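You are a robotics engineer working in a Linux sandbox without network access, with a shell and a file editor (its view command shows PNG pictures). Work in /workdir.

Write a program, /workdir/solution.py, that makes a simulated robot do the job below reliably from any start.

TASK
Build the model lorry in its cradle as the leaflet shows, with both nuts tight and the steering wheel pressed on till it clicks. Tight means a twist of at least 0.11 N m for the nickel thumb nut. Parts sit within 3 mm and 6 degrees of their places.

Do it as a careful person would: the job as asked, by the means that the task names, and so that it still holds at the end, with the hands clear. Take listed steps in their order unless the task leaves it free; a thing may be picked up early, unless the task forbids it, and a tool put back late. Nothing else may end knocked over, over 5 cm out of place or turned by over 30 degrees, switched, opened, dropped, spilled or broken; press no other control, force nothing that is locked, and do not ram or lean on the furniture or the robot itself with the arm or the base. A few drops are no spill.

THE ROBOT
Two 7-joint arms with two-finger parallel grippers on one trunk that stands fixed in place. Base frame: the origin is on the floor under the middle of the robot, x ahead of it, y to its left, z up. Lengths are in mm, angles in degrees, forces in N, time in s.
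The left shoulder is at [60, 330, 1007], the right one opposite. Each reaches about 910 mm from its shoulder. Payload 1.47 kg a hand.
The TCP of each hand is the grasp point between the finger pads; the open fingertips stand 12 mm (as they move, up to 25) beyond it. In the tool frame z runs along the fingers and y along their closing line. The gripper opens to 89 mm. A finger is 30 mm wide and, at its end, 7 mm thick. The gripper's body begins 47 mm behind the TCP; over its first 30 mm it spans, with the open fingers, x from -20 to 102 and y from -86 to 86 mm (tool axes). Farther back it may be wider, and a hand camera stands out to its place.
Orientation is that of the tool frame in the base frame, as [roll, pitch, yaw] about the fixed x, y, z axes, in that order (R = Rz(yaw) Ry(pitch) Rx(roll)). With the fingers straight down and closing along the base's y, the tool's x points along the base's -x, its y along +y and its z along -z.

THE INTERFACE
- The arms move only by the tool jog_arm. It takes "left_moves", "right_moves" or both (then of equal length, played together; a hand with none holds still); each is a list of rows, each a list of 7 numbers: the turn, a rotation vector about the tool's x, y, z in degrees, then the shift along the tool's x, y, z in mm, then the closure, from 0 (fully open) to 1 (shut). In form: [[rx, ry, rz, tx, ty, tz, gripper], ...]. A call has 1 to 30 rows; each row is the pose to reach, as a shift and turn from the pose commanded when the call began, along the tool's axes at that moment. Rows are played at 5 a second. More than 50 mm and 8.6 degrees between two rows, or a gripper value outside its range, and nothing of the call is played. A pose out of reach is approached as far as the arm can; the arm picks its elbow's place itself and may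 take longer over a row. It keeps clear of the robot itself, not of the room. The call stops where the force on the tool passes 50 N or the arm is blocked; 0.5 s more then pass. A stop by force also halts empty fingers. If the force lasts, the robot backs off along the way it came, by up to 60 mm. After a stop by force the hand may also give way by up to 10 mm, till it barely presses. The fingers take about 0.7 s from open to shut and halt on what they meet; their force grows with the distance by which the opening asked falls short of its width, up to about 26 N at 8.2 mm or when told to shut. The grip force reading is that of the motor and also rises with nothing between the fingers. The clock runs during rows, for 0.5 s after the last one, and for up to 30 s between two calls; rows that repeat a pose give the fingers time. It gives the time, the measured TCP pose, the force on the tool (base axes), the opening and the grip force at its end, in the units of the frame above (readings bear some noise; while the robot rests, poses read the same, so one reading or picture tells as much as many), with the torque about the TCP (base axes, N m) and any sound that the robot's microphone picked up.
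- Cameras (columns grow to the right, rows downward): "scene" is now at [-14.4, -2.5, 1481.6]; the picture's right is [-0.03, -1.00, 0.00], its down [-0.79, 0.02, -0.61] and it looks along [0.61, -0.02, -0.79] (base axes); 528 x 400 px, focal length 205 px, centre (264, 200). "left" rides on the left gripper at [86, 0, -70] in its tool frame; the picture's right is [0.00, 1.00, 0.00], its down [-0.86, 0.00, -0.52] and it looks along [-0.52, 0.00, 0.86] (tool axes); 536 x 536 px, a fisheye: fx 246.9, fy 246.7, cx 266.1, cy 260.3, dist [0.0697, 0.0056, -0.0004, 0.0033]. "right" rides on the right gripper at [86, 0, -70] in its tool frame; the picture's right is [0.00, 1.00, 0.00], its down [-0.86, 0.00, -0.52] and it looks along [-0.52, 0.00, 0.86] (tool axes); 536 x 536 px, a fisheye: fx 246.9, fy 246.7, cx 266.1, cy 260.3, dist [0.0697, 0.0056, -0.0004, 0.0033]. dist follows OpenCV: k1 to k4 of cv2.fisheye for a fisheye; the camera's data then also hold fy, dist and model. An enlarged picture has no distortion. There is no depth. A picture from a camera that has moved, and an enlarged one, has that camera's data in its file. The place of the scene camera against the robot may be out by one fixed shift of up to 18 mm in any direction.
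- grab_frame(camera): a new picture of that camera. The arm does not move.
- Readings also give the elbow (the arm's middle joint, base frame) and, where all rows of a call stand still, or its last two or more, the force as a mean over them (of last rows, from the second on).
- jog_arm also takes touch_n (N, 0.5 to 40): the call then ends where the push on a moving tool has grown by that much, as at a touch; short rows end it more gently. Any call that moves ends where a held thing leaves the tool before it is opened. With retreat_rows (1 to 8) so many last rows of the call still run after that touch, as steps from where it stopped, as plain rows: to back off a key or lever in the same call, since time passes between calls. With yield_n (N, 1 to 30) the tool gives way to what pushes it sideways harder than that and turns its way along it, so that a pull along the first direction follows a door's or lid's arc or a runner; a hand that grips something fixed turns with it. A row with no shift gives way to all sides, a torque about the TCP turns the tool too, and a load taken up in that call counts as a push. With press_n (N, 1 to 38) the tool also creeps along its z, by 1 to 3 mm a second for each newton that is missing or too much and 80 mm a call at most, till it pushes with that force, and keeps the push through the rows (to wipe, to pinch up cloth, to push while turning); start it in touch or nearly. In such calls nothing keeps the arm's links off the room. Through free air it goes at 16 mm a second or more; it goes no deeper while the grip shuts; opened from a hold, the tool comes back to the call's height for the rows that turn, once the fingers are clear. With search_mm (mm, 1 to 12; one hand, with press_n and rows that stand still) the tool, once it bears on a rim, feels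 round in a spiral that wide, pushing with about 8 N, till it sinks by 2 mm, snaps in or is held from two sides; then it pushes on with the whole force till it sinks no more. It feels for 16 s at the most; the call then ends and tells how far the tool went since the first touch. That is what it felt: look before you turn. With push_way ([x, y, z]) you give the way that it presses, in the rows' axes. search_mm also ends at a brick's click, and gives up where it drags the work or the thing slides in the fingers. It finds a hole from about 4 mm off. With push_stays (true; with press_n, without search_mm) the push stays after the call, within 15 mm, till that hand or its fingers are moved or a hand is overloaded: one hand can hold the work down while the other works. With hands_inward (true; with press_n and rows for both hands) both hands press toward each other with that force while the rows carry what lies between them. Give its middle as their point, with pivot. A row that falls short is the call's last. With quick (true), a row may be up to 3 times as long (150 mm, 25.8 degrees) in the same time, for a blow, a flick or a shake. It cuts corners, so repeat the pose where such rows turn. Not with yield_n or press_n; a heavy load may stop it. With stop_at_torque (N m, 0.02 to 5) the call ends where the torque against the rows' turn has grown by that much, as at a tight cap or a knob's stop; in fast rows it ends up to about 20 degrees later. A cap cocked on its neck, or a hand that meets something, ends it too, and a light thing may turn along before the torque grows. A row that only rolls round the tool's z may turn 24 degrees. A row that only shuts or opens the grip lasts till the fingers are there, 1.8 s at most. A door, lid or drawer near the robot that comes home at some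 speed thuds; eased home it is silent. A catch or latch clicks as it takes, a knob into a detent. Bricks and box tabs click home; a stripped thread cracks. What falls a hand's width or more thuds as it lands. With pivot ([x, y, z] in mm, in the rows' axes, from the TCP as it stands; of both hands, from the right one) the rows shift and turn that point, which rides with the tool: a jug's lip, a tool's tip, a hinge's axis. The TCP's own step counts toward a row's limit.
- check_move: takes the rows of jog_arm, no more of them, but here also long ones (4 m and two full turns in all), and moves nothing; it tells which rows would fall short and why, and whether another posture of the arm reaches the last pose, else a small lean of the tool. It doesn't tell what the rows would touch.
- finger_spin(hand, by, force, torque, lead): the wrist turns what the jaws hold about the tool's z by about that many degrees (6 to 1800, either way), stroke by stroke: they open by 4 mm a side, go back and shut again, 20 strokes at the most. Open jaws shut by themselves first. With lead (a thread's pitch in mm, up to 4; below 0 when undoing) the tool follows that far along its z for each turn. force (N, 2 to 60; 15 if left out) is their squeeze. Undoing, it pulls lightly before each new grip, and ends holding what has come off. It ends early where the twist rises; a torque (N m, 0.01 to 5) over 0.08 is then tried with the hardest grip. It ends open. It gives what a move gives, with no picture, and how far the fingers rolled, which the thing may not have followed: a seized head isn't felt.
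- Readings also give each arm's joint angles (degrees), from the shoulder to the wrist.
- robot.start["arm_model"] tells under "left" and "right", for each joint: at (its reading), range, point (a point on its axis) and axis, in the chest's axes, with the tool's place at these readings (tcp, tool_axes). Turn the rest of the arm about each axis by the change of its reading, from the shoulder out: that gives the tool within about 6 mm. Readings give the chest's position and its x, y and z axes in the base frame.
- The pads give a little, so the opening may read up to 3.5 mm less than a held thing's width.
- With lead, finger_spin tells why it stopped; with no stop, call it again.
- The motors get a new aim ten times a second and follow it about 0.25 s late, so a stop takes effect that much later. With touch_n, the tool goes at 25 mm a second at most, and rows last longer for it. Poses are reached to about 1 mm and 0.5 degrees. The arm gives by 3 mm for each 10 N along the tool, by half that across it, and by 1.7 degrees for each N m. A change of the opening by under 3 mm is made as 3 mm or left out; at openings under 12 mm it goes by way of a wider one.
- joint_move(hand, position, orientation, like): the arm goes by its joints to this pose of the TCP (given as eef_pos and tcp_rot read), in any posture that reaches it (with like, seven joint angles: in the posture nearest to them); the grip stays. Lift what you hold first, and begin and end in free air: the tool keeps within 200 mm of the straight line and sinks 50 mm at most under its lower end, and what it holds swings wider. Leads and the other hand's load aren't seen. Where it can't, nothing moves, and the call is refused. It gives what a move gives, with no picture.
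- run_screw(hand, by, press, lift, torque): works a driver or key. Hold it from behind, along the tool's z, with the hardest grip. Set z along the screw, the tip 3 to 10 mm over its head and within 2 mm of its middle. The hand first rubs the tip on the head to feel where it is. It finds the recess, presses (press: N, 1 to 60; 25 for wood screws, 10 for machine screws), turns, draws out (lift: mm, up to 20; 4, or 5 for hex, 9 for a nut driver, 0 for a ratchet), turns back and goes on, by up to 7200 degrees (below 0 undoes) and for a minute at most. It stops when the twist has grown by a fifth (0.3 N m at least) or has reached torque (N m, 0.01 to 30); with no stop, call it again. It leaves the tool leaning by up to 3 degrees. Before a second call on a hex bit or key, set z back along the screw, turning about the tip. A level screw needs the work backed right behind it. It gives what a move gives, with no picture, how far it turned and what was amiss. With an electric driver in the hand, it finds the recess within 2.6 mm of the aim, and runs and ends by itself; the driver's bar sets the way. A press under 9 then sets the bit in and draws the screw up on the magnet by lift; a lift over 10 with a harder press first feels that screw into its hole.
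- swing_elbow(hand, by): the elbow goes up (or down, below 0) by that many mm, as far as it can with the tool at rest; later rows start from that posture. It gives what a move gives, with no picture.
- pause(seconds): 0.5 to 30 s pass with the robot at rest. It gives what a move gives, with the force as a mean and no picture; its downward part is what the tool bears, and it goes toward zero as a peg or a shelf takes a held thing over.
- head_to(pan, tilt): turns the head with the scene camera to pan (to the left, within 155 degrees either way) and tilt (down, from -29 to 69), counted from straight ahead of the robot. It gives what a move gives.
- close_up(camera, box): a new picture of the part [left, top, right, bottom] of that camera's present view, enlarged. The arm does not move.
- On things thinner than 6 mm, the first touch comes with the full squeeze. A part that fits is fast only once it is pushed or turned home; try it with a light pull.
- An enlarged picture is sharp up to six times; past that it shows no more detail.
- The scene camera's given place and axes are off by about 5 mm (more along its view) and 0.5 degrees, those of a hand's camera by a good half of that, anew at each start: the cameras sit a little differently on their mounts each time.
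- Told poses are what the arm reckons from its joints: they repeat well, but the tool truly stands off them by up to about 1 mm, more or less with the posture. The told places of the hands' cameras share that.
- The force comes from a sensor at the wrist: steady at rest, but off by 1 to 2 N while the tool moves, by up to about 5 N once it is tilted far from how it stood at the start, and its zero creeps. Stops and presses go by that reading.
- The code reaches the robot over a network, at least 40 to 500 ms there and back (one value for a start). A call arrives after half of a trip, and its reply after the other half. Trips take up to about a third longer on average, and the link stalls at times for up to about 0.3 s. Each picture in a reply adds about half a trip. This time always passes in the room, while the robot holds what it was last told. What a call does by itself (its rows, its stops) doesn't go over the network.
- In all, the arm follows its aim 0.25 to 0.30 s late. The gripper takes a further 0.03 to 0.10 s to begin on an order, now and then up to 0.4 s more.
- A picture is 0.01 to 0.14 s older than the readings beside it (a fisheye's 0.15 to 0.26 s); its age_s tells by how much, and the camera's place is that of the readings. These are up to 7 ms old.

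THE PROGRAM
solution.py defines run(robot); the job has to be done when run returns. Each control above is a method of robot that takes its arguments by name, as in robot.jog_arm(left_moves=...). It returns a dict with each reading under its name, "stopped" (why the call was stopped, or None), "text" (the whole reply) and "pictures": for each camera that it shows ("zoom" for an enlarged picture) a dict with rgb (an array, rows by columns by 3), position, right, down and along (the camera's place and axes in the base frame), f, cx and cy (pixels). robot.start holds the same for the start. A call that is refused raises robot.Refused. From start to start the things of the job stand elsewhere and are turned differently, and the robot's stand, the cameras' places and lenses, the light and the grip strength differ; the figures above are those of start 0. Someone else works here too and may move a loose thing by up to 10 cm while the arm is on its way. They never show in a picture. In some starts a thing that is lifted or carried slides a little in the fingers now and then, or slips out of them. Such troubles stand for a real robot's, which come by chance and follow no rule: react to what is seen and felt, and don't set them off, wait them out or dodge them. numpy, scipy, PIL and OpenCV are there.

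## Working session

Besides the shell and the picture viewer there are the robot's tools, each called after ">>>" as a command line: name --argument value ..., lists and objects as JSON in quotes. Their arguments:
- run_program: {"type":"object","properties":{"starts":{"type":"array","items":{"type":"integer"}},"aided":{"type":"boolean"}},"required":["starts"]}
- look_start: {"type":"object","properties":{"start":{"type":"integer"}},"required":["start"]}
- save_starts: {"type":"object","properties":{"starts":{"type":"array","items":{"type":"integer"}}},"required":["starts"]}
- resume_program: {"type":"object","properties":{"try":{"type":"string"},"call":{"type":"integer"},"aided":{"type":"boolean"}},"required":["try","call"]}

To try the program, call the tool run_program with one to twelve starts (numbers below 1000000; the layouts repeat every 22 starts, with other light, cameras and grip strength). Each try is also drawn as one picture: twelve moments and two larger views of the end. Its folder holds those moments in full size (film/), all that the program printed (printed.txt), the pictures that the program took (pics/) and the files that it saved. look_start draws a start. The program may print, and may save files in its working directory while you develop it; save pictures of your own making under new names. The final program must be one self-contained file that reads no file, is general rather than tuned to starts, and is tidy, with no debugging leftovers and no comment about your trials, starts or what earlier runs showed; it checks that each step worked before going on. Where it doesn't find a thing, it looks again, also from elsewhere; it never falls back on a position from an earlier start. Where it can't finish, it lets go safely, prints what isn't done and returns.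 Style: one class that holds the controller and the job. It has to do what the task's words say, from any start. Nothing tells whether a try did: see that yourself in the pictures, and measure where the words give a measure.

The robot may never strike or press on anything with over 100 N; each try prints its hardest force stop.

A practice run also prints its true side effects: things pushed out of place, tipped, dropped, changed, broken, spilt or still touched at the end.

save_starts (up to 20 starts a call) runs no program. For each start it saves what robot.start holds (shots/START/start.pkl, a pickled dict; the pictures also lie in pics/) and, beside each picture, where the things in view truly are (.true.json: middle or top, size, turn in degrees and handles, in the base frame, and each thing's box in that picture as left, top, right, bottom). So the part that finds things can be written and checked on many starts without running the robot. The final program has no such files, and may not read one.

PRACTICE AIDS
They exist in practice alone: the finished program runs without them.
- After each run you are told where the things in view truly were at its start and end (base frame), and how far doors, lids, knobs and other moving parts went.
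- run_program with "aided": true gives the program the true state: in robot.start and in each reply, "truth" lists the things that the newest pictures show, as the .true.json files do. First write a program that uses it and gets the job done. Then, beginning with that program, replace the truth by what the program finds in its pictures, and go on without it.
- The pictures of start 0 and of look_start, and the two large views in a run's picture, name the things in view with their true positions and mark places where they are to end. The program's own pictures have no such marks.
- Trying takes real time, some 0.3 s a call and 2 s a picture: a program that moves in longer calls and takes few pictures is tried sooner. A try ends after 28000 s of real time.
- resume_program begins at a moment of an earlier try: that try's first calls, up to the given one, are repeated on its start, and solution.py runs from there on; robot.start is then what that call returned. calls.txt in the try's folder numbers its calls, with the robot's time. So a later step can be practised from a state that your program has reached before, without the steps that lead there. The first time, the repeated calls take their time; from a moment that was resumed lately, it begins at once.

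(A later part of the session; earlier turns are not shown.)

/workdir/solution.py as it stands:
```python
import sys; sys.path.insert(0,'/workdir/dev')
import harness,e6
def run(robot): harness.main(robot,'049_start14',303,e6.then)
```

```bash
cd /workdir && cat src/1_geo.py
```

```text
import itertools
from types import SimpleNamespace

import cv2
import numpy as np
from numpy.lib.stride_tricks import sliding_window_view
from scipy.ndimage import center_of_mass, gaussian_filter, maximum_filter
from scipy.optimize import least_squares
from scipy.spatial import ConvexHull, cKDTree
from scipy.spatial.transform import Rotation

AHEAD, LEFT, UP = np.eye(3)


# ---------------------------------------------------------------- poses and cameras

def wrap(angle, period=360.0):
    return (angle + period / 2) % period - period / 2


def pose(position=(0, 0, 0), turn=(0, 0, 0)):
    """A 4x4 pose from a position and a rotation vector in degrees."""
    T = np.eye(4)
    T[:3, :3] = Rotation.from_rotvec(turn, degrees=True).as_matrix()
    T[:3, 3] = position
    return T


def flat(x=0.0, y=0.0, z=0.0, yaw=0.0):
    return pose((x, y, z), (0, 0, yaw))


def inverse(T):
    return np.linalg.inv(T)


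def moved(T, points):
    return np.asarray(points, float) @ T[:3, :3].T + T[:3, 3]


def yaw_of(T):
    return np.degrees(np.arctan2(T[1, 0], T[0, 0]))


def tilt_of(axis):
    return np.degrees(np.arccos(np.clip(axis[..., 2], -1, 1)))


def turn_of(T):
    return Rotation.from_matrix(T[:3, :3]).as_rotvec(degrees=True)


def nudged(T, step):
    """T shifted by step[:3] and turned about its own origin by step[3:], in its parent's axes."""
    out = pose(turn=step[3:6]) @ T
    out[:3, 3] = T[:3, 3] + step[:3]
    return out


def project(view, points):
    """Pixels of points in a view (a picture with the 4x4 pose of its camera)."""
    x, y, z = moved(inverse(view.pose), points).T
    if view.dist is None:
        scale = 1 / np.maximum(z, 1e-3)
    else:
        radius = np.hypot(x, y) + 1e-9
        angle = np.arctan2(radius, z)
        scale = angle * np.polyval([*view.dist[::-1], 1], angle ** 2) / radius
    return np.stack([view.cx + view.fx * scale * x, view.cy + view.fy * scale * y], -1)


def shows(view, point, margin=0):
    """Whether a point lies in a view, at least so many pixels from its border."""
    pixel = project(view, [point])[0]
    return ((pixel > margin) & (pixel < np.array(view.rgb.shape[1::-1]) - margin)).all()


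def rays_of(view, pixels):
    """Unit rays through pixels of an undistorted view."""
    u, v = np.atleast_2d(pixels).T
    rays = np.stack([(u - view.cx) / view.fx, (v - view.cy) / view.fy, np.ones_like(u)], -1) @ view.pose[:3, :3].T
    return rays / np.linalg.norm(rays, axis=1, keepdims=True)


def on_level(view, pixels, z):
    """Where the rays through pixels meet the level z."""
    rays = rays_of(view, pixels)
    return view.pose[:3, 3] + rays * ((z - view.pose[2, 3]) / rays[:, 2])[:, None]


def seen_from(view, frame):
    """The same view with its camera given in another frame."""
    screens = [(shape, inverse(frame) @ T) for shape, T in view.screens]
    return SimpleNamespace(**{**vars(view), "pose": inverse(frame) @ view.pose, "screens": screens})


# ---------------------------------------------------------------- shapes

def box(x0, x1, y0, y1, z0, z1):
    return np.array(list(itertools.product((x0, x1), (y0, y1), (z0, z1))), float)


def circle(x, y, z, radius, sides=24):
    angle = np.arange(sides) * 2 * np.pi / sides
    return np.stack([x + radius * np.cos(angle), y + radius * np.sin(angle), np.full(sides, float(z))], -1)


def oblong(x0, x1, y0, y1, z, corner=0.0):
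    """A level rectangle, its corners cut off by the given length."""
    if not corner:
        return np.array([(x0, y0, z), (x1, y0, z), (x1, y1, z), (x0, y1, z)], float)
    c = corner
    outline = [(x0 + c, y0), (x1 - c, y0), (x1, y0 + c), (x1, y1 - c), (x1 - c, y1), (x0 + c, y1), (x0, y1 - c), (x0, y0 + c)]
    return np.array([(x, y, z) for x, y in outline], float)


def turned(x, y, *rings):
    """A round, upright solid through rings of (height, radius)."""
    return np.vstack([circle(x, y, z, radius) for z, radius in rings])


def axes(points, order):
    """Points that were drawn in the axes `order` (for instance 'xzy'), put into x, y, z."""
    return points[:, [order.index(name) for name in "xyz"]]


def mirrored(solids, *names):
    for name in names:
        solids = solids + [s * [-1 if axis == name else 1 for axis in "xyz"] for s in solids]
    return solids


def planes_of(solid):
    equations = ConvexHull(solid).equations
    return equations[np.unique(equations.round(4), axis=0, return_index=True)[1]]


def skin_of(solid, faces, spacing=3.5):
    """Points of a lattice that lie just inside the surface of a convex solid."""
    ticks = [np.linspace(low, high, int((high - low) / spacing) + 2) for low, high in zip(solid.min(0), solid.max(0))]
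    points = np.stack(np.meshgrid(*ticks), -1).reshape(-1, 3)
    height = (points @ faces[:, :3].T + faces[:, 3]).max(1)
    return points[(height < 0.05) & (height > -2)]


def make_shape(solids, marks=(), holes=(), spacing=1.0):
    """Sample the edges of convex solids, and of marks and holes given as (outline, face normal)."""
    lines, first = [], 0
    for solid in solids:
        hull = ConvexHull(solid)
        for face, neighbours in enumerate(hull.neighbors):
            for corner, other in enumerate(neighbours):
                a, b = hull.equations[face, :3], hull.equations[other, :3]
                if other > face and a @ b < 0.9999:
                    lines.append((*(np.delete(hull.simplices[face], corner) + first), a, b, 0.6 * (a @ b < 0.9)))
        first += len(solid)
    for number, (outline, normal) in enumerate([*marks, *holes]):
        for i in range(len(outline)):
            j = (i + 1) % len(outline)
            inward = outline.mean(0) - (outline[i] + outline[j]) / 2
            if number < len(marks):
                lines.append((first + i, first + j, normal, normal, 1.0))
            else:
                lines.append((first + i, first + j, normal, inward / np.linalg.norm(inward), 0.3))
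        first += len(outline)
    corners = np.vstack([*solids, *(outline for outline, _ in [*marks, *holes])])
    i, j, side_a, side_b, crease = (np.array(column) for column in zip(*lines))
    length = np.linalg.norm(corners[j] - corners[i], axis=1)
    count = np.ceil(length / spacing).astype(int)
    line = np.repeat(np.arange(len(lines)), count)
    share = np.concatenate([(np.arange(n) + 0.5) / n for n in count])[:, None]
    points = corners[i[line]] * (1 - share) + corners[j[line]] * share
    planes = [planes_of(solid) for solid in solids]
    keep = np.ones(len(points), bool)
    for near, far in ((side_a, side_b), (side_b, side_a)):
        across = near[line] - far[line] * (near[line] * far[line]).sum(1, keepdims=True)
        beyond = points + 0.2 * across / (np.linalg.norm(across, axis=1, keepdims=True) + 1e-9) - 0.05 * far[line]
        for faces in planes:
            keep &= ~((beyond @ faces[:, :3].T + faces[:, 3] < 0).all(1) & (i[line] < sum(map(len, solids))))
    line = line[keep]
    return SimpleNamespace(
        solids=solids, planes=planes, corners=np.vstack(solids), points=points[keep],
        along=(corners[j] - corners[i])[line] / length[line, None], side_a=side_a[line], side_b=side_b[line],
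        crease=crease[line], span=(length / count / spacing)[line],
        cloud=np.vstack([points[keep], *map(skin_of, solids, planes)]))


def merged(members):
    """One shape from several, given as (shape, pose)."""
    solids = [moved(T, solid) for shape, T in members for solid in shape.solids]
    whole = SimpleNamespace(solids=solids, corners=np.vstack(solids),
                            planes=[faces @ inverse(T) for shape, T in members for faces in shape.planes],
                            points=np.vstack([moved(T, shape.points) for shape, T in members]))
    for name in ("along", "side_a", "side_b"):
        setattr(whole, name, np.vstack([getattr(shape, name) @ T[:3, :3].T for shape, T in members]))
    for name in ("crease", "span"):
        setattr(whole, name, np.concatenate([getattr(shape, name) for shape, _ in members]))
    return whole


def cast(eye, rays, screens):
    """How far unit rays from the eye run till they meet a screen, given as (shape, pose), and which one they meet."""
    depth, met = np.full(len(rays), np.inf), np.full(len(rays), -1)
    for number, (shape, T) in enumerate(screens):
        origin, local = moved(inverse(T), eye), rays @ T[:3, :3]
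        for solid, faces in zip(shape.solids, shape.planes):
            middle = solid.mean(0)
            towards = middle - origin
            near = np.flatnonzero(towards @ towards - (local @ towards) ** 2 < ((solid - middle) ** 2).sum(1).max())
            slope = local[near] @ faces[:, :3].T
            reach = -(faces[:, :3] @ origin + faces[:, 3] + 0.05) / np.where(abs(slope) < 1e-9, 1e-9, slope)
            enter = np.where(slope <= -1e-9, reach, 0).max(1)
            hit = enter < np.minimum(np.where(slope > -1e-9, reach, np.inf).min(1), depth[near])
            depth[near[hit]], met[near[hit]] = enter[hit], number
    return depth, met


def hidden(points, eye, screens):
    distance = np.linalg.norm(points - eye, axis=1)
    return cast(eye, (points - eye) / distance[:, None], screens)[0] < distance - 0.3


# ---------------------------------------------------------------- fitting shapes to pictures

def visible_edges(shape, T, view, screens=(), most=900):
    """The edge samples of a shape that a view shows: points, pixels, normals (pixels per mm), weights."""
    eye = view.pose[:3, 3]
    towards = moved(inverse(T), eye) - shape.points
    front_a, front_b = (shape.side_a * towards).sum(1) > 0, (shape.side_b * towards).sum(1) > 0
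    weight = np.where(front_a != front_b, 1.0, front_a * shape.crease) * shape.span
    index = np.flatnonzero(weight > 0)
    points = moved(T, shape.points[index])
    pixels = project(view, points)
    inside = ((pixels > 3) & (pixels < np.array(view.rgb.shape[1::-1]) - 4)).all(1)
    index, points, pixels = index[inside], points[inside], pixels[inside]
    keep = np.flatnonzero(~hidden(points, eye, [(shape, T), *screens, *view.screens]))
    keep = keep[np.linspace(0, len(keep) - 1, min(len(keep), most)).astype(int)]
    index, points, pixels = index[keep], points[keep], pixels[keep]
    across = np.cross(shape.along[index] @ T[:3, :3].T, points - eye)
    length = np.linalg.norm(across, axis=1) + 1e-9
    across /= length[:, None]
    tangent = project(view, points + 0.01 * shape.along[index] @ T[:3, :3].T) - pixels
    tangent /= np.linalg.norm(tangent, axis=1, keepdims=True) + 1e-12
    normal = tangent[:, ::-1] * [1, -1]
    normal *= ((project(view, points + 0.01 * across) - pixels) * normal).sum(1, keepdims=True) * 100
    weight = weight[index] * length / np.linalg.norm(points - eye, axis=1)
    return SimpleNamespace(points=points, pixels=pixels, across=across, normal=normal, weight=weight, index=index)


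def edge_strength(view, edges, offsets):
    """Colour contrast (0 to 1) across each edge sample at the given offsets in mm."""
    if not len(edges.points):
        return np.zeros((0, len(offsets)), np.float32)
    pitch = (offsets[1] - offsets[0]) * np.median(np.linalg.norm(edges.normal, axis=1))
    blur = max(0.8, 0.7 * pitch)
    image = cv2.GaussianBlur(view.rgb.astype(np.float32), (0, 0), blur)
    unit = edges.normal / (np.linalg.norm(edges.normal, axis=1, keepdims=True) + 1e-9)
    spots = edges.pixels[:, None] + offsets[:, None] * edges.normal[:, None]

    def sample(shift):
        maps = [(spots + (shift * unit + side * unit[:, ::-1] * [1, -1])[:, None]).astype(np.float32)
                for side in (-2 * blur, 0, 2 * blur)]
        return sum(cv2.remap(image, m, None, cv2.INTER_LINEAR, borderMode=cv2.BORDER_REPLICATE) for m in maps) / 3

    ahead, behind = sample(blur), sample(-blur)
    step, level = ahead - behind, (ahead + behind) / 2 + 12
    brightness = level.mean(2, keepdims=True)
    shade = step.mean(2, keepdims=True) / brightness
    tint = (step - shade * level) / brightness
    contrast = shade[..., 0] ** 2 + 3 * (tint ** 2).sum(2)
    if view.mask is None:
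        return np.sqrt(contrast)
    return np.sqrt(contrast) * cv2.remap(view.mask, spots.astype(np.float32), None, cv2.INTER_LINEAR)


def edge_rows(shape, T, views, screens, offsets, most=900):
    """Contrast profiles of all visible samples, their weights and how they move with the pose."""
    found = [visible_edges(shape, T, view, screens, most) for view in views]
    contrast = np.vstack([edge_strength(view, edges, offsets) for view, edges in zip(views, found)])
    across = np.vstack([edges.across for edges in found])
    lever = np.vstack([edges.points for edges in found]) - T[:3, 3]
    slopes = np.hstack([across, np.radians(np.cross(lever, across))])
    return contrast, np.concatenate([edges.weight for edges in found]), slopes, found


def saturated(contrast):
    return contrast ** 2 / (contrast ** 2 + 0.1 ** 2)


def search(shape, T, views, reach, screens=(), pitch=0.5):
    """The best pose on a grid round T; reach gives the half range of each of the six freedoms."""
    radius = np.linalg.norm(shape.corners - shape.corners.mean(0), axis=1).max()
    unit = np.repeat([1.0, np.radians(radius)], 3)
    counts = np.round(np.asarray(reach) * unit / pitch).astype(int)
    grid = np.array(list(itertools.product(*(range(-n, n + 1) for n in counts)))) * pitch / unit
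    half = int(np.linalg.norm(counts[:3]) + counts[3:].sum()) + 3
    contrast, weight, slopes, _ = edge_rows(shape, T, views, screens, np.arange(-half, half + 1) * pitch, 400)
    if len(weight) < 8:
        return T, 0.0
    gain = saturated(contrast)
    gain = (gain - 0.7 * cv2.blur(gain, (7, 1))) * weight[:, None] / weight.sum()
    rows = (np.arange(len(weight)) * gain.shape[1])[:, None]
    scores = np.concatenate([
        gain.ravel()[rows + np.clip(np.rint(slopes @ part.T / pitch).astype(int) + half, 0, 2 * half)].sum(0)
        for part in np.array_split(grid, len(grid) // 2000 + 1)])
    return nudged(T, grid[scores.argmax()]), scores.max()


def peaks_of(contrast, offsets):
    """Sub-sample places of the profiles' maxima and their worth (0 where there is no maximum)."""
    left, middle, right = contrast[:, :-2], contrast[:, 1:-1], contrast[:, 2:]
    top = (middle > left) & (middle >= right)
    shift = np.where(top, (left - right) / np.minimum(2 * (left - 2 * middle + right), -1e-9), 0)
    return offsets[1:-1] + shift * (offsets[1] - offsets[0]), top * saturated(middle)


def nearest_peaks(places, worth, expected, width):
    merit = worth * np.exp(-0.5 * ((places - expected[:, None]) / width) ** 2)
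    best = merit.argmax(1)
    rows = np.arange(len(best))
    return places[rows, best], merit[rows, best]


def refine(shape, T, views, freedom, screens=(), grain=0.12):
    """Settle T on the picture's edges; freedom is how far each of the six may be off. Gives pose and score."""
    freedom, offsets = np.asarray(freedom, float), np.arange(-16, 17) * grain
    total, score = np.zeros(6), 0.0
    for widths in ((6, 5, 4, 3), (3, 2.5, 2, 2, 2)):
        contrast, weight, slopes, _ = edge_rows(shape, T, views, screens, offsets)
        if len(weight) < 8:
            return T, 0.0
        places, worth = peaks_of(contrast, offsets)
        step = np.zeros(6)
        for width in np.repeat(widths, 2):
            target, merit = nearest_peaks(places, worth, slopes @ step, width * grain)
            trust = weight * merit / (6 * grain) ** 2
            stiff = 1 / (freedom + 1e-6) ** 2
            step = np.linalg.solve(slopes.T * trust @ slopes + np.diag(stiff), slopes.T @ (trust * target) - stiff * total)
        T, total, score = nudged(T, step), total + step, np.average(merit, weights=weight)
    return T, score


def apparent_gap(shape, one, other, view):
    """How far apart, in mm, the edges of a shape appear in a view at two poses."""
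    edges = visible_edges(shape, one, view)
    shifts = ((moved(other @ inverse(one), edges.points) - edges.points) * edges.across).sum(1)
    return np.sqrt((edges.weight * shifts ** 2).sum() / (edges.weight.sum() + 1e-9))
```

```bash
cd /workdir && cat dev/harness.py dev/ed.py dev/wrap.sh dev/off.py dev/cover.py
```

```text
import os,sys,glob,types,time,pickle,numpy as np
sys.path.insert(0,'/workdir/dev')
np.set_printoptions(suppress=True,linewidth=250,precision=2)
def load():
    src=''.join(open(f).read() for f in sorted(glob.glob('/workdir/src/*.py')))
    m=types.ModuleType('job'); import linecache; linecache.cache['job.py']=(len(src),None,src.splitlines(True),'job.py')
    exec(compile(src,'job.py','exec'),m.__dict__); return m
class Spy:
    b=None
    def __init__(s,r):
        s.r=r; s.start=r.start; s.Refused=r.Refused; s.out=open('log.txt','w',buffering=1); s.n=0; s.t0=time.time()
    def truth(s): return getattr(s,'__dict__').get('last',{}).get('truth')
    def log(s,*a): print(*a,file=s.out)
    def __getattr__(s,name):
        def f(**k):
            t=time.time(); s.n+=1
            try: r=getattr(s.r,name)(**k)
            except Exception as e: s.log(s.n,name,'REFUSED',e); raise
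            h=k.get('hand') or k.get('camera') or ('left' if 'left_moves' in k else 'right' if 'right_moves' in k else getattr(s,'h','right')); s.h=h; s.last=r
            opt={a:b for a,b in k.items() if 'moves' not in a and a not in('hand','camera','position','orientation','like')}
            if h+'_eef_pos' in r:
                extra={a:b for a,b in r.items() if not a.startswith(('left_','right_','chest','head','stopped in')) and 'joints allow' not in a and a not in('t','text','stopped','pictures','truth')}
                s.log(s.n,'%.0f/%.0f'%(time.time()-s.t0,r['t']),name[:5],h[0],len(k.get(h+'_moves',[])),opt or '',r[h+'_eef_pos'],r[h+'_tcp_rot'],'w',r[h+'_gripper_width'],'F',r[h+'_force'],np.round(r[h+'_joint angles']).astype(int).tolist(),(r['stopped'] or '')[:70],extra or '')
            if getattr(s,'b',None) is not None and s.b.held is not None and r.get('pictures') and r.get('truth'):
                Ti=np.linalg.inv(s.b.tool(h)); c=[(Ti@np.r_[t['centre'],1],t) for t in r['truth'] if s.b.held.kind.name in t['name'] and 'centre' in t]
                if c: p,t=min(c,key=lambda x:np.linalg.norm(x[0])); s.log('   truth in hand',p[:3],'tilt',t.get('tilt'))
            elif name=='check_move': s.log(s.n,'check',r['text'][:200])
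            if 'left the tool' in (r.get('stopped') or '') and os.path.exists('/workdir/dev/ABORT'): print('SLIP',s.b.held and s.b.held.kind.name,s.n); s.r.pause(seconds=1); raise RuntimeError('slip')
            return r
        return f
def hooks(J,spy):
    import cv2,os
    J.LOG=spy.log; os.makedirs('dbg',exist_ok=True)
    def SHOW(tag,view,items,*info,screens=()):
        ims=[]
        for v in view if isinstance(view,list) else [view]:
            im=v.rgb.copy()
            for sh,T in items:
                for u in J.visible_edges(sh,T,v,screens,500).pixels: cv2.circle(im,tuple(np.round(u*8).astype(int)),6,(255,0,255),-1,cv2.LINE_AA,3)
            ims.append(cv2.resize(im,(536,536)))
        im=np.hstack(ims)
        cv2.putText(im,f'{spy.n} {tag}',(4,18),0,.6,(255,255,0),1,cv2.LINE_AA)
        cv2.imwrite(f'dbg/{spy.n:03d}_{tag.replace(" ","_")}.jpg',im[...,::-1]); spy.log('  ',tag,*[np.round(x,2).tolist() if tag[:6]=='search' else np.round(x,2) for x in info])
        if tag[:5] not in('lorry','locat'): pickle.dump((slim(view),[T for _,T in items]),open(f'dbg/{spy.n:03d}_{tag.replace(" ","_")}.pkl','wb'))
    J.SHOW=SHOW
    def KEEP(name,x):
        if name=='locate': save(J,(x[0],[slim(v) for v in x[1]],*x[2:],spy.truth()),'dbg/%03d_case.pkl'%spy.n)
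        else: pickle.dump(x,open(name+'.pkl','wb'))
    J.KEEP=KEEP
def slim(v): return types.SimpleNamespace(**{**{k:x for k,x in vars(v).items() if k not in('evidence','depth')},'mask':None})
def named(J):
    d={k:v for k,v in vars(J).items() if k.isupper() and isinstance(v,types.SimpleNamespace)}
    for i,st in enumerate(J.LEAFLET):
        d['step%d'%i]=st
        for j,x in enumerate(st.seats): d['seat%d_%d'%(i,j)]=x
    return d
def save(J,obj,f):
    ids={id(v):k for k,v in named(J).items()}
    class P(pickle.Pickler):
        def persistent_id(s,o): return ids.get(id(o))
    P(open(f,'wb')).dump(obj)
def restore(J,f):
    d=named(J)
    class U(pickle.Unpickler):
        def persistent_load(s,k): return d[k]
    return U(open(f,'rb')).load()
def upgrade(J,b):
    for k,v in dict(failed_holds=[],searches=0,likely_poses=[]).items(): vars(b).setdefault(k,v)
    for v in b.lens.values():
        if 'tone' not in vars(v): v.tone=J.tone_of(v.rgb); v.mask=None
    for t in b.things: vars(t).setdefault('untouched',True)
def inject(J,b,spy,p,seed):
    """dev: open the jaws at a random moment of a carry, on the move"""
    rng=np.random.default_rng(seed); call=b.call; st={}
    def wrapped(name,**k):
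        if b.held is None: st.clear()
        elif name=='jog_arm' and len(k)==1:
            (key,rows),=k.items(); hand=key[:-6]
            if 'left' not in st: st['left']=int(rng.choice([rng.integers(0,3),rng.integers(3,24)],p=[.25,.75])) if rng.random()<p(b.held) else 10**6
            n=st['left']; st['left']-=len(rows)
            if n<len(rows):
                w=b.width(hand); rows=[list(r) for r in rows[:min(n+2,29)]]; rows+=[list(rows[-1])]
                for r in rows[n:]: r[6]=max(1-max(w+9,14)/89,0)
                call(name,**{key:rows}); r=call(name,**{key:[[0]*6+[1.0]]*2}); th=b.held; st['left']=10**6
                spy.log('INJECT',th.kind.name,'height',J.moved(b.tool(hand)@J.inverse(th.grip),th.kind.shape.corners)[:,2].min().round()-740,'w',b.width(hand))
                if b.width(hand)<w-1 or b.width(hand)<0.5: return {**r,'stopped':'the held thing left the tool'}
                return {**r,'stopped':None} if len(rows)>=len(k[key]) else {**r,'stopped':'injected stop'}
        return call(name,**k)
    b.call=wrapped
def main(robot,run=None,call=0,then=None,drop=0):
    import traceback
    J=load(); spy=Spy(robot); hooks(J,spy); extra=None
    if run:
        st,extra=restore(J,min(glob.glob('/workdir/runs/%s*/state_%03d.pkl'%(run,call)),key=len))
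        b=J.LorryBuilder.__new__(J.LorryBuilder); vars(b).update(st); b.robot=spy; spy.n=call
        upgrade(J,b)
    else: b=J.LorryBuilder(spy)
    def CHECK(loc={}):
        save(J,({k:v for k,v in vars(b).items() if k!='robot' and not callable(v)},{k:v for k,v in loc.items() if k in('step','plan','seat')}),'state_%03d.pkl'%spy.n)
    J.CHECK=CHECK; spy.b=b; log=J.LOG; row=[0,0]
    def LOG(*a):
        log(*a)
        if a[0]=='SETBACK':
            n=sum(t.done for t in b.things); row[:]=[row[0]+1 if n==row[1] else 1,n]
            if row[0]>7: raise RuntimeError('stuck')
    J.LOG=LOG
    class Fresh:
        def __contains__(s,i): return not any(i==id(t) for t in located)
    located=[]; fresh=Fresh(); loc=J.locate
    J.locate=lambda *a: (located.append(loc(*a)),located[-1])[1]
    if drop: inject(J,b,spy,lambda th:drop if th.score!=th.score or id(th) in fresh else drop/5,int(time.time()))
    try: then(J,b,types.SimpleNamespace(**extra)) if then else b.run()
    except Exception as e: spy.log(traceback.format_exc()); print('EXC',repr(e)[:200])
def sub(f,a,b,n=1):
    f='/workdir/src/'+f if '/' not in f else f
    s=open(f).read(); assert s.count(a)>=1,(f,a); open(f,'w').write(s.replace(a,b) if n==0 else s.replace(a,b,n))
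def cut(f,start,end,new):
    f='/workdir/src/'+f if '/' not in f else f
    s=open(f).read(); i=s.index(start); j=s.index(end,i) if end else len(s); open(f,'w').write(s[:i]+new+s[j:])
#!/bin/bash
# usage: [DROP=p] wrap.sh [RUN CALL]
if [ -n "$1" ]; then A=",'$1',$2"; fi
printf "import sys; sys.path.insert(0,'/workdir/dev')\nimport harness\ndef run(robot): harness.main(robot$A,drop=${DROP:-0})\n" > /workdir/solution.py
import sys,pickle,glob,types,time,cv2; sys.path.insert(0,'/workdir/dev')
import harness,numpy as np
from show import mont,lab
J=harness.load(); J.LOG=lambda *a:print(*a); J.SHOW=J.KEEP=J.CHECK=lambda *a,**k:None
def rundir(run): return min(glob.glob('/workdir/runs/%s*'%run),key=len)
def state(run,call):
    st,extra=harness.restore(J,rundir(run)+'/state_%03d.pkl'%call)
    b=J.LorryBuilder.__new__(J.LorryBuilder); vars(b).update(st); harness.upgrade(J,b); return b,types.SimpleNamespace(**extra)
def dbg(run,pat): return [pickle.load(open(f,'rb')) for f in sorted(glob.glob(rundir(run)+'/dbg/'+pat+'*.pkl'))]
def draw(view,items,screens=(),col=(255,0,255)):
    im=view.rgb.copy()
    for sh,T in items:
        for u in J.visible_edges(sh,T,view,screens,600).pixels: cv2.circle(im,tuple(np.round(u*8).astype(int)),6,col,-1,cv2.LINE_AA,3)
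    return im
from off import *
import re
from multiprocessing import Pool
J.LOG=lambda *a:None
def states(run):
    out={}
    for f in sorted(glob.glob(rundir(run)+'/state_*.pkl')):
        n=int(f[-7:-4]); b,x=state(run,n)
        if b.cradle is None or b.held is not None or not len(b.free_top): continue
        st=next((s for s in J.LEAFLET if b.undone(s)),None)
        if st and any(t.seat is None for t in b.of_kind(st.kind)): out[st.kind.name]=n
    return out
def lay(kind,T,spot): return J.flat(*spot-np.r_[J.moved(T,kind.middle)[:2],J.moved(T,kind.shape.corners)[:,2].min()])@T
def fall(kind,T):
    # roll on the hull till the middle is over a side
    from scipy.spatial import ConvexHull
    eq=ConvexHull(kind.shape.corners).equations; c=kind.shape.cloud.mean(0); P=kind.shape.corners-c
    d=-T[2,:3]; rng=np.random.default_rng(0)
    for s in (0.05,)*60+(0.01,)*30:
        ds=d+rng.normal(size=(30,3))*s; ds=np.vstack([d,ds/np.linalg.norm(ds,axis=1,keepdims=True)]); d=ds[(ds@P.T).max(1).argmin()]
    w=T[:3,:3]@d; ax=np.cross(J.UP,w); R=J.pose((0,0,0),ax/(np.linalg.norm(ax)+1e-9)*J.tilt_of(-w))
    return J.righted(kind,lay(kind,J.levelled(kind,R@T),np.r_[J.moved(T,kind.middle)[:2],LEVEL[0]]))
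LEVEL=[740]
def chain(a):
    run,call,name,side,seed=a; rng=np.random.default_rng(seed); t0=time.time()
    b,_=state(run,call); st=next(s for s in J.LEAFLET if s.kind.name==name); kind=st.kind; LEVEL[0]=b.level
    th=next(t for t in b.of_kind(kind) if t.seat is None); th.untouched=False
    ax=np.cross(side,-J.UP); ang=J.tilt_of(-side); ax=ax/np.linalg.norm(ax) if np.linalg.norm(ax)>1e-6 else J.AHEAD
    T=J.flat(yaw=rng.uniform(0,360))@J.pose((0,0,0),ax*ang); cl=J.cKDTree(np.vstack([b.cloud(th),b.others])[:,:2])
    while True:
        spot=b.cradle.pose[:3,3]+np.r_[rng.uniform(-190,190,2),0]; P=lay(kind,T,spot)
        if cl.query(J.moved(P,kind.shape.cloud[::5])[:,:2])[0].min()>1 and np.linalg.norm(b.free_top-spot,axis=1).min()<70: break
    th.pose=J.righted(kind,P); out='%s t%d @%s:'%(name,ang,J.moved(J.inverse(b.cradle.pose),spot)[:2].round().astype(int))
    goals=[b.seat_pose(st,s) for s in st.seats if not any(s is t.seat for t in b.things)]
    class Done(Exception): pass
    for i in range(6):
        p=b.plan(th,goals)
        if p: return out+' SEAT c%.0f w%d (%ds)'%(p.cost,p.width,time.time()-t0)
        if kind in J.BOARDS:
            def pick(p): raise Done(p)
            b.pick=pick
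            try: b.stand_in_holder(th)
            except Done as e:
                p=e.args[0]; th.pose=J.righted(kind,p.goals[p.goal]@p.turn); out+=' holder t%d c%.0f w%d'%(J.tilt_of(th.pose[:3,2]),p.cost,p.width); continue
        p=b.plan_stopover(th,goals)
        if p is None: return out+' NONE'
        G=p.goals[p.goal]@p.turn; th.pose=fall(kind,G); out+=' stop c%.0f w%d t%d>%d'%(p.cost,p.width,J.tilt_of(J.righted(kind,G)[:3,2]),J.tilt_of(th.pose[:3,2]))
    return out+' LOOP'
if __name__=='__main__':
    run=sys.argv[1]; jobs=[]
    for name,call in states(run).items():
        if not re.search(sys.argv[2],name): continue
        kind=next(s.kind for s in J.LEAFLET if s.kind.name==name); seen=[]
        for side in kind.sides:
            ax=np.cross(side,-J.UP); T=J.pose((0,0,0),(ax/np.linalg.norm(ax) if np.linalg.norm(ax)>1e-6 else J.AHEAD)*J.tilt_of(-side))
            F=fall(kind,T); key=np.r_[J.tilt_of(F[:3,2]),abs(F[2,0])*50*(kind.spin is not J.UP),abs(F[2,1])*50*(kind.spin is not J.UP)]
            if all(np.linalg.norm(key-k)>5 for k in seen): seen.append(key); jobs+=[(run,call,name,-F[2,:3],len(jobs)*7+i) for i in range(int(sys.argv[3]))]
    with Pool(2) as p:
        for r in p.imap(chain,jobs): print(r,flush=True)
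```

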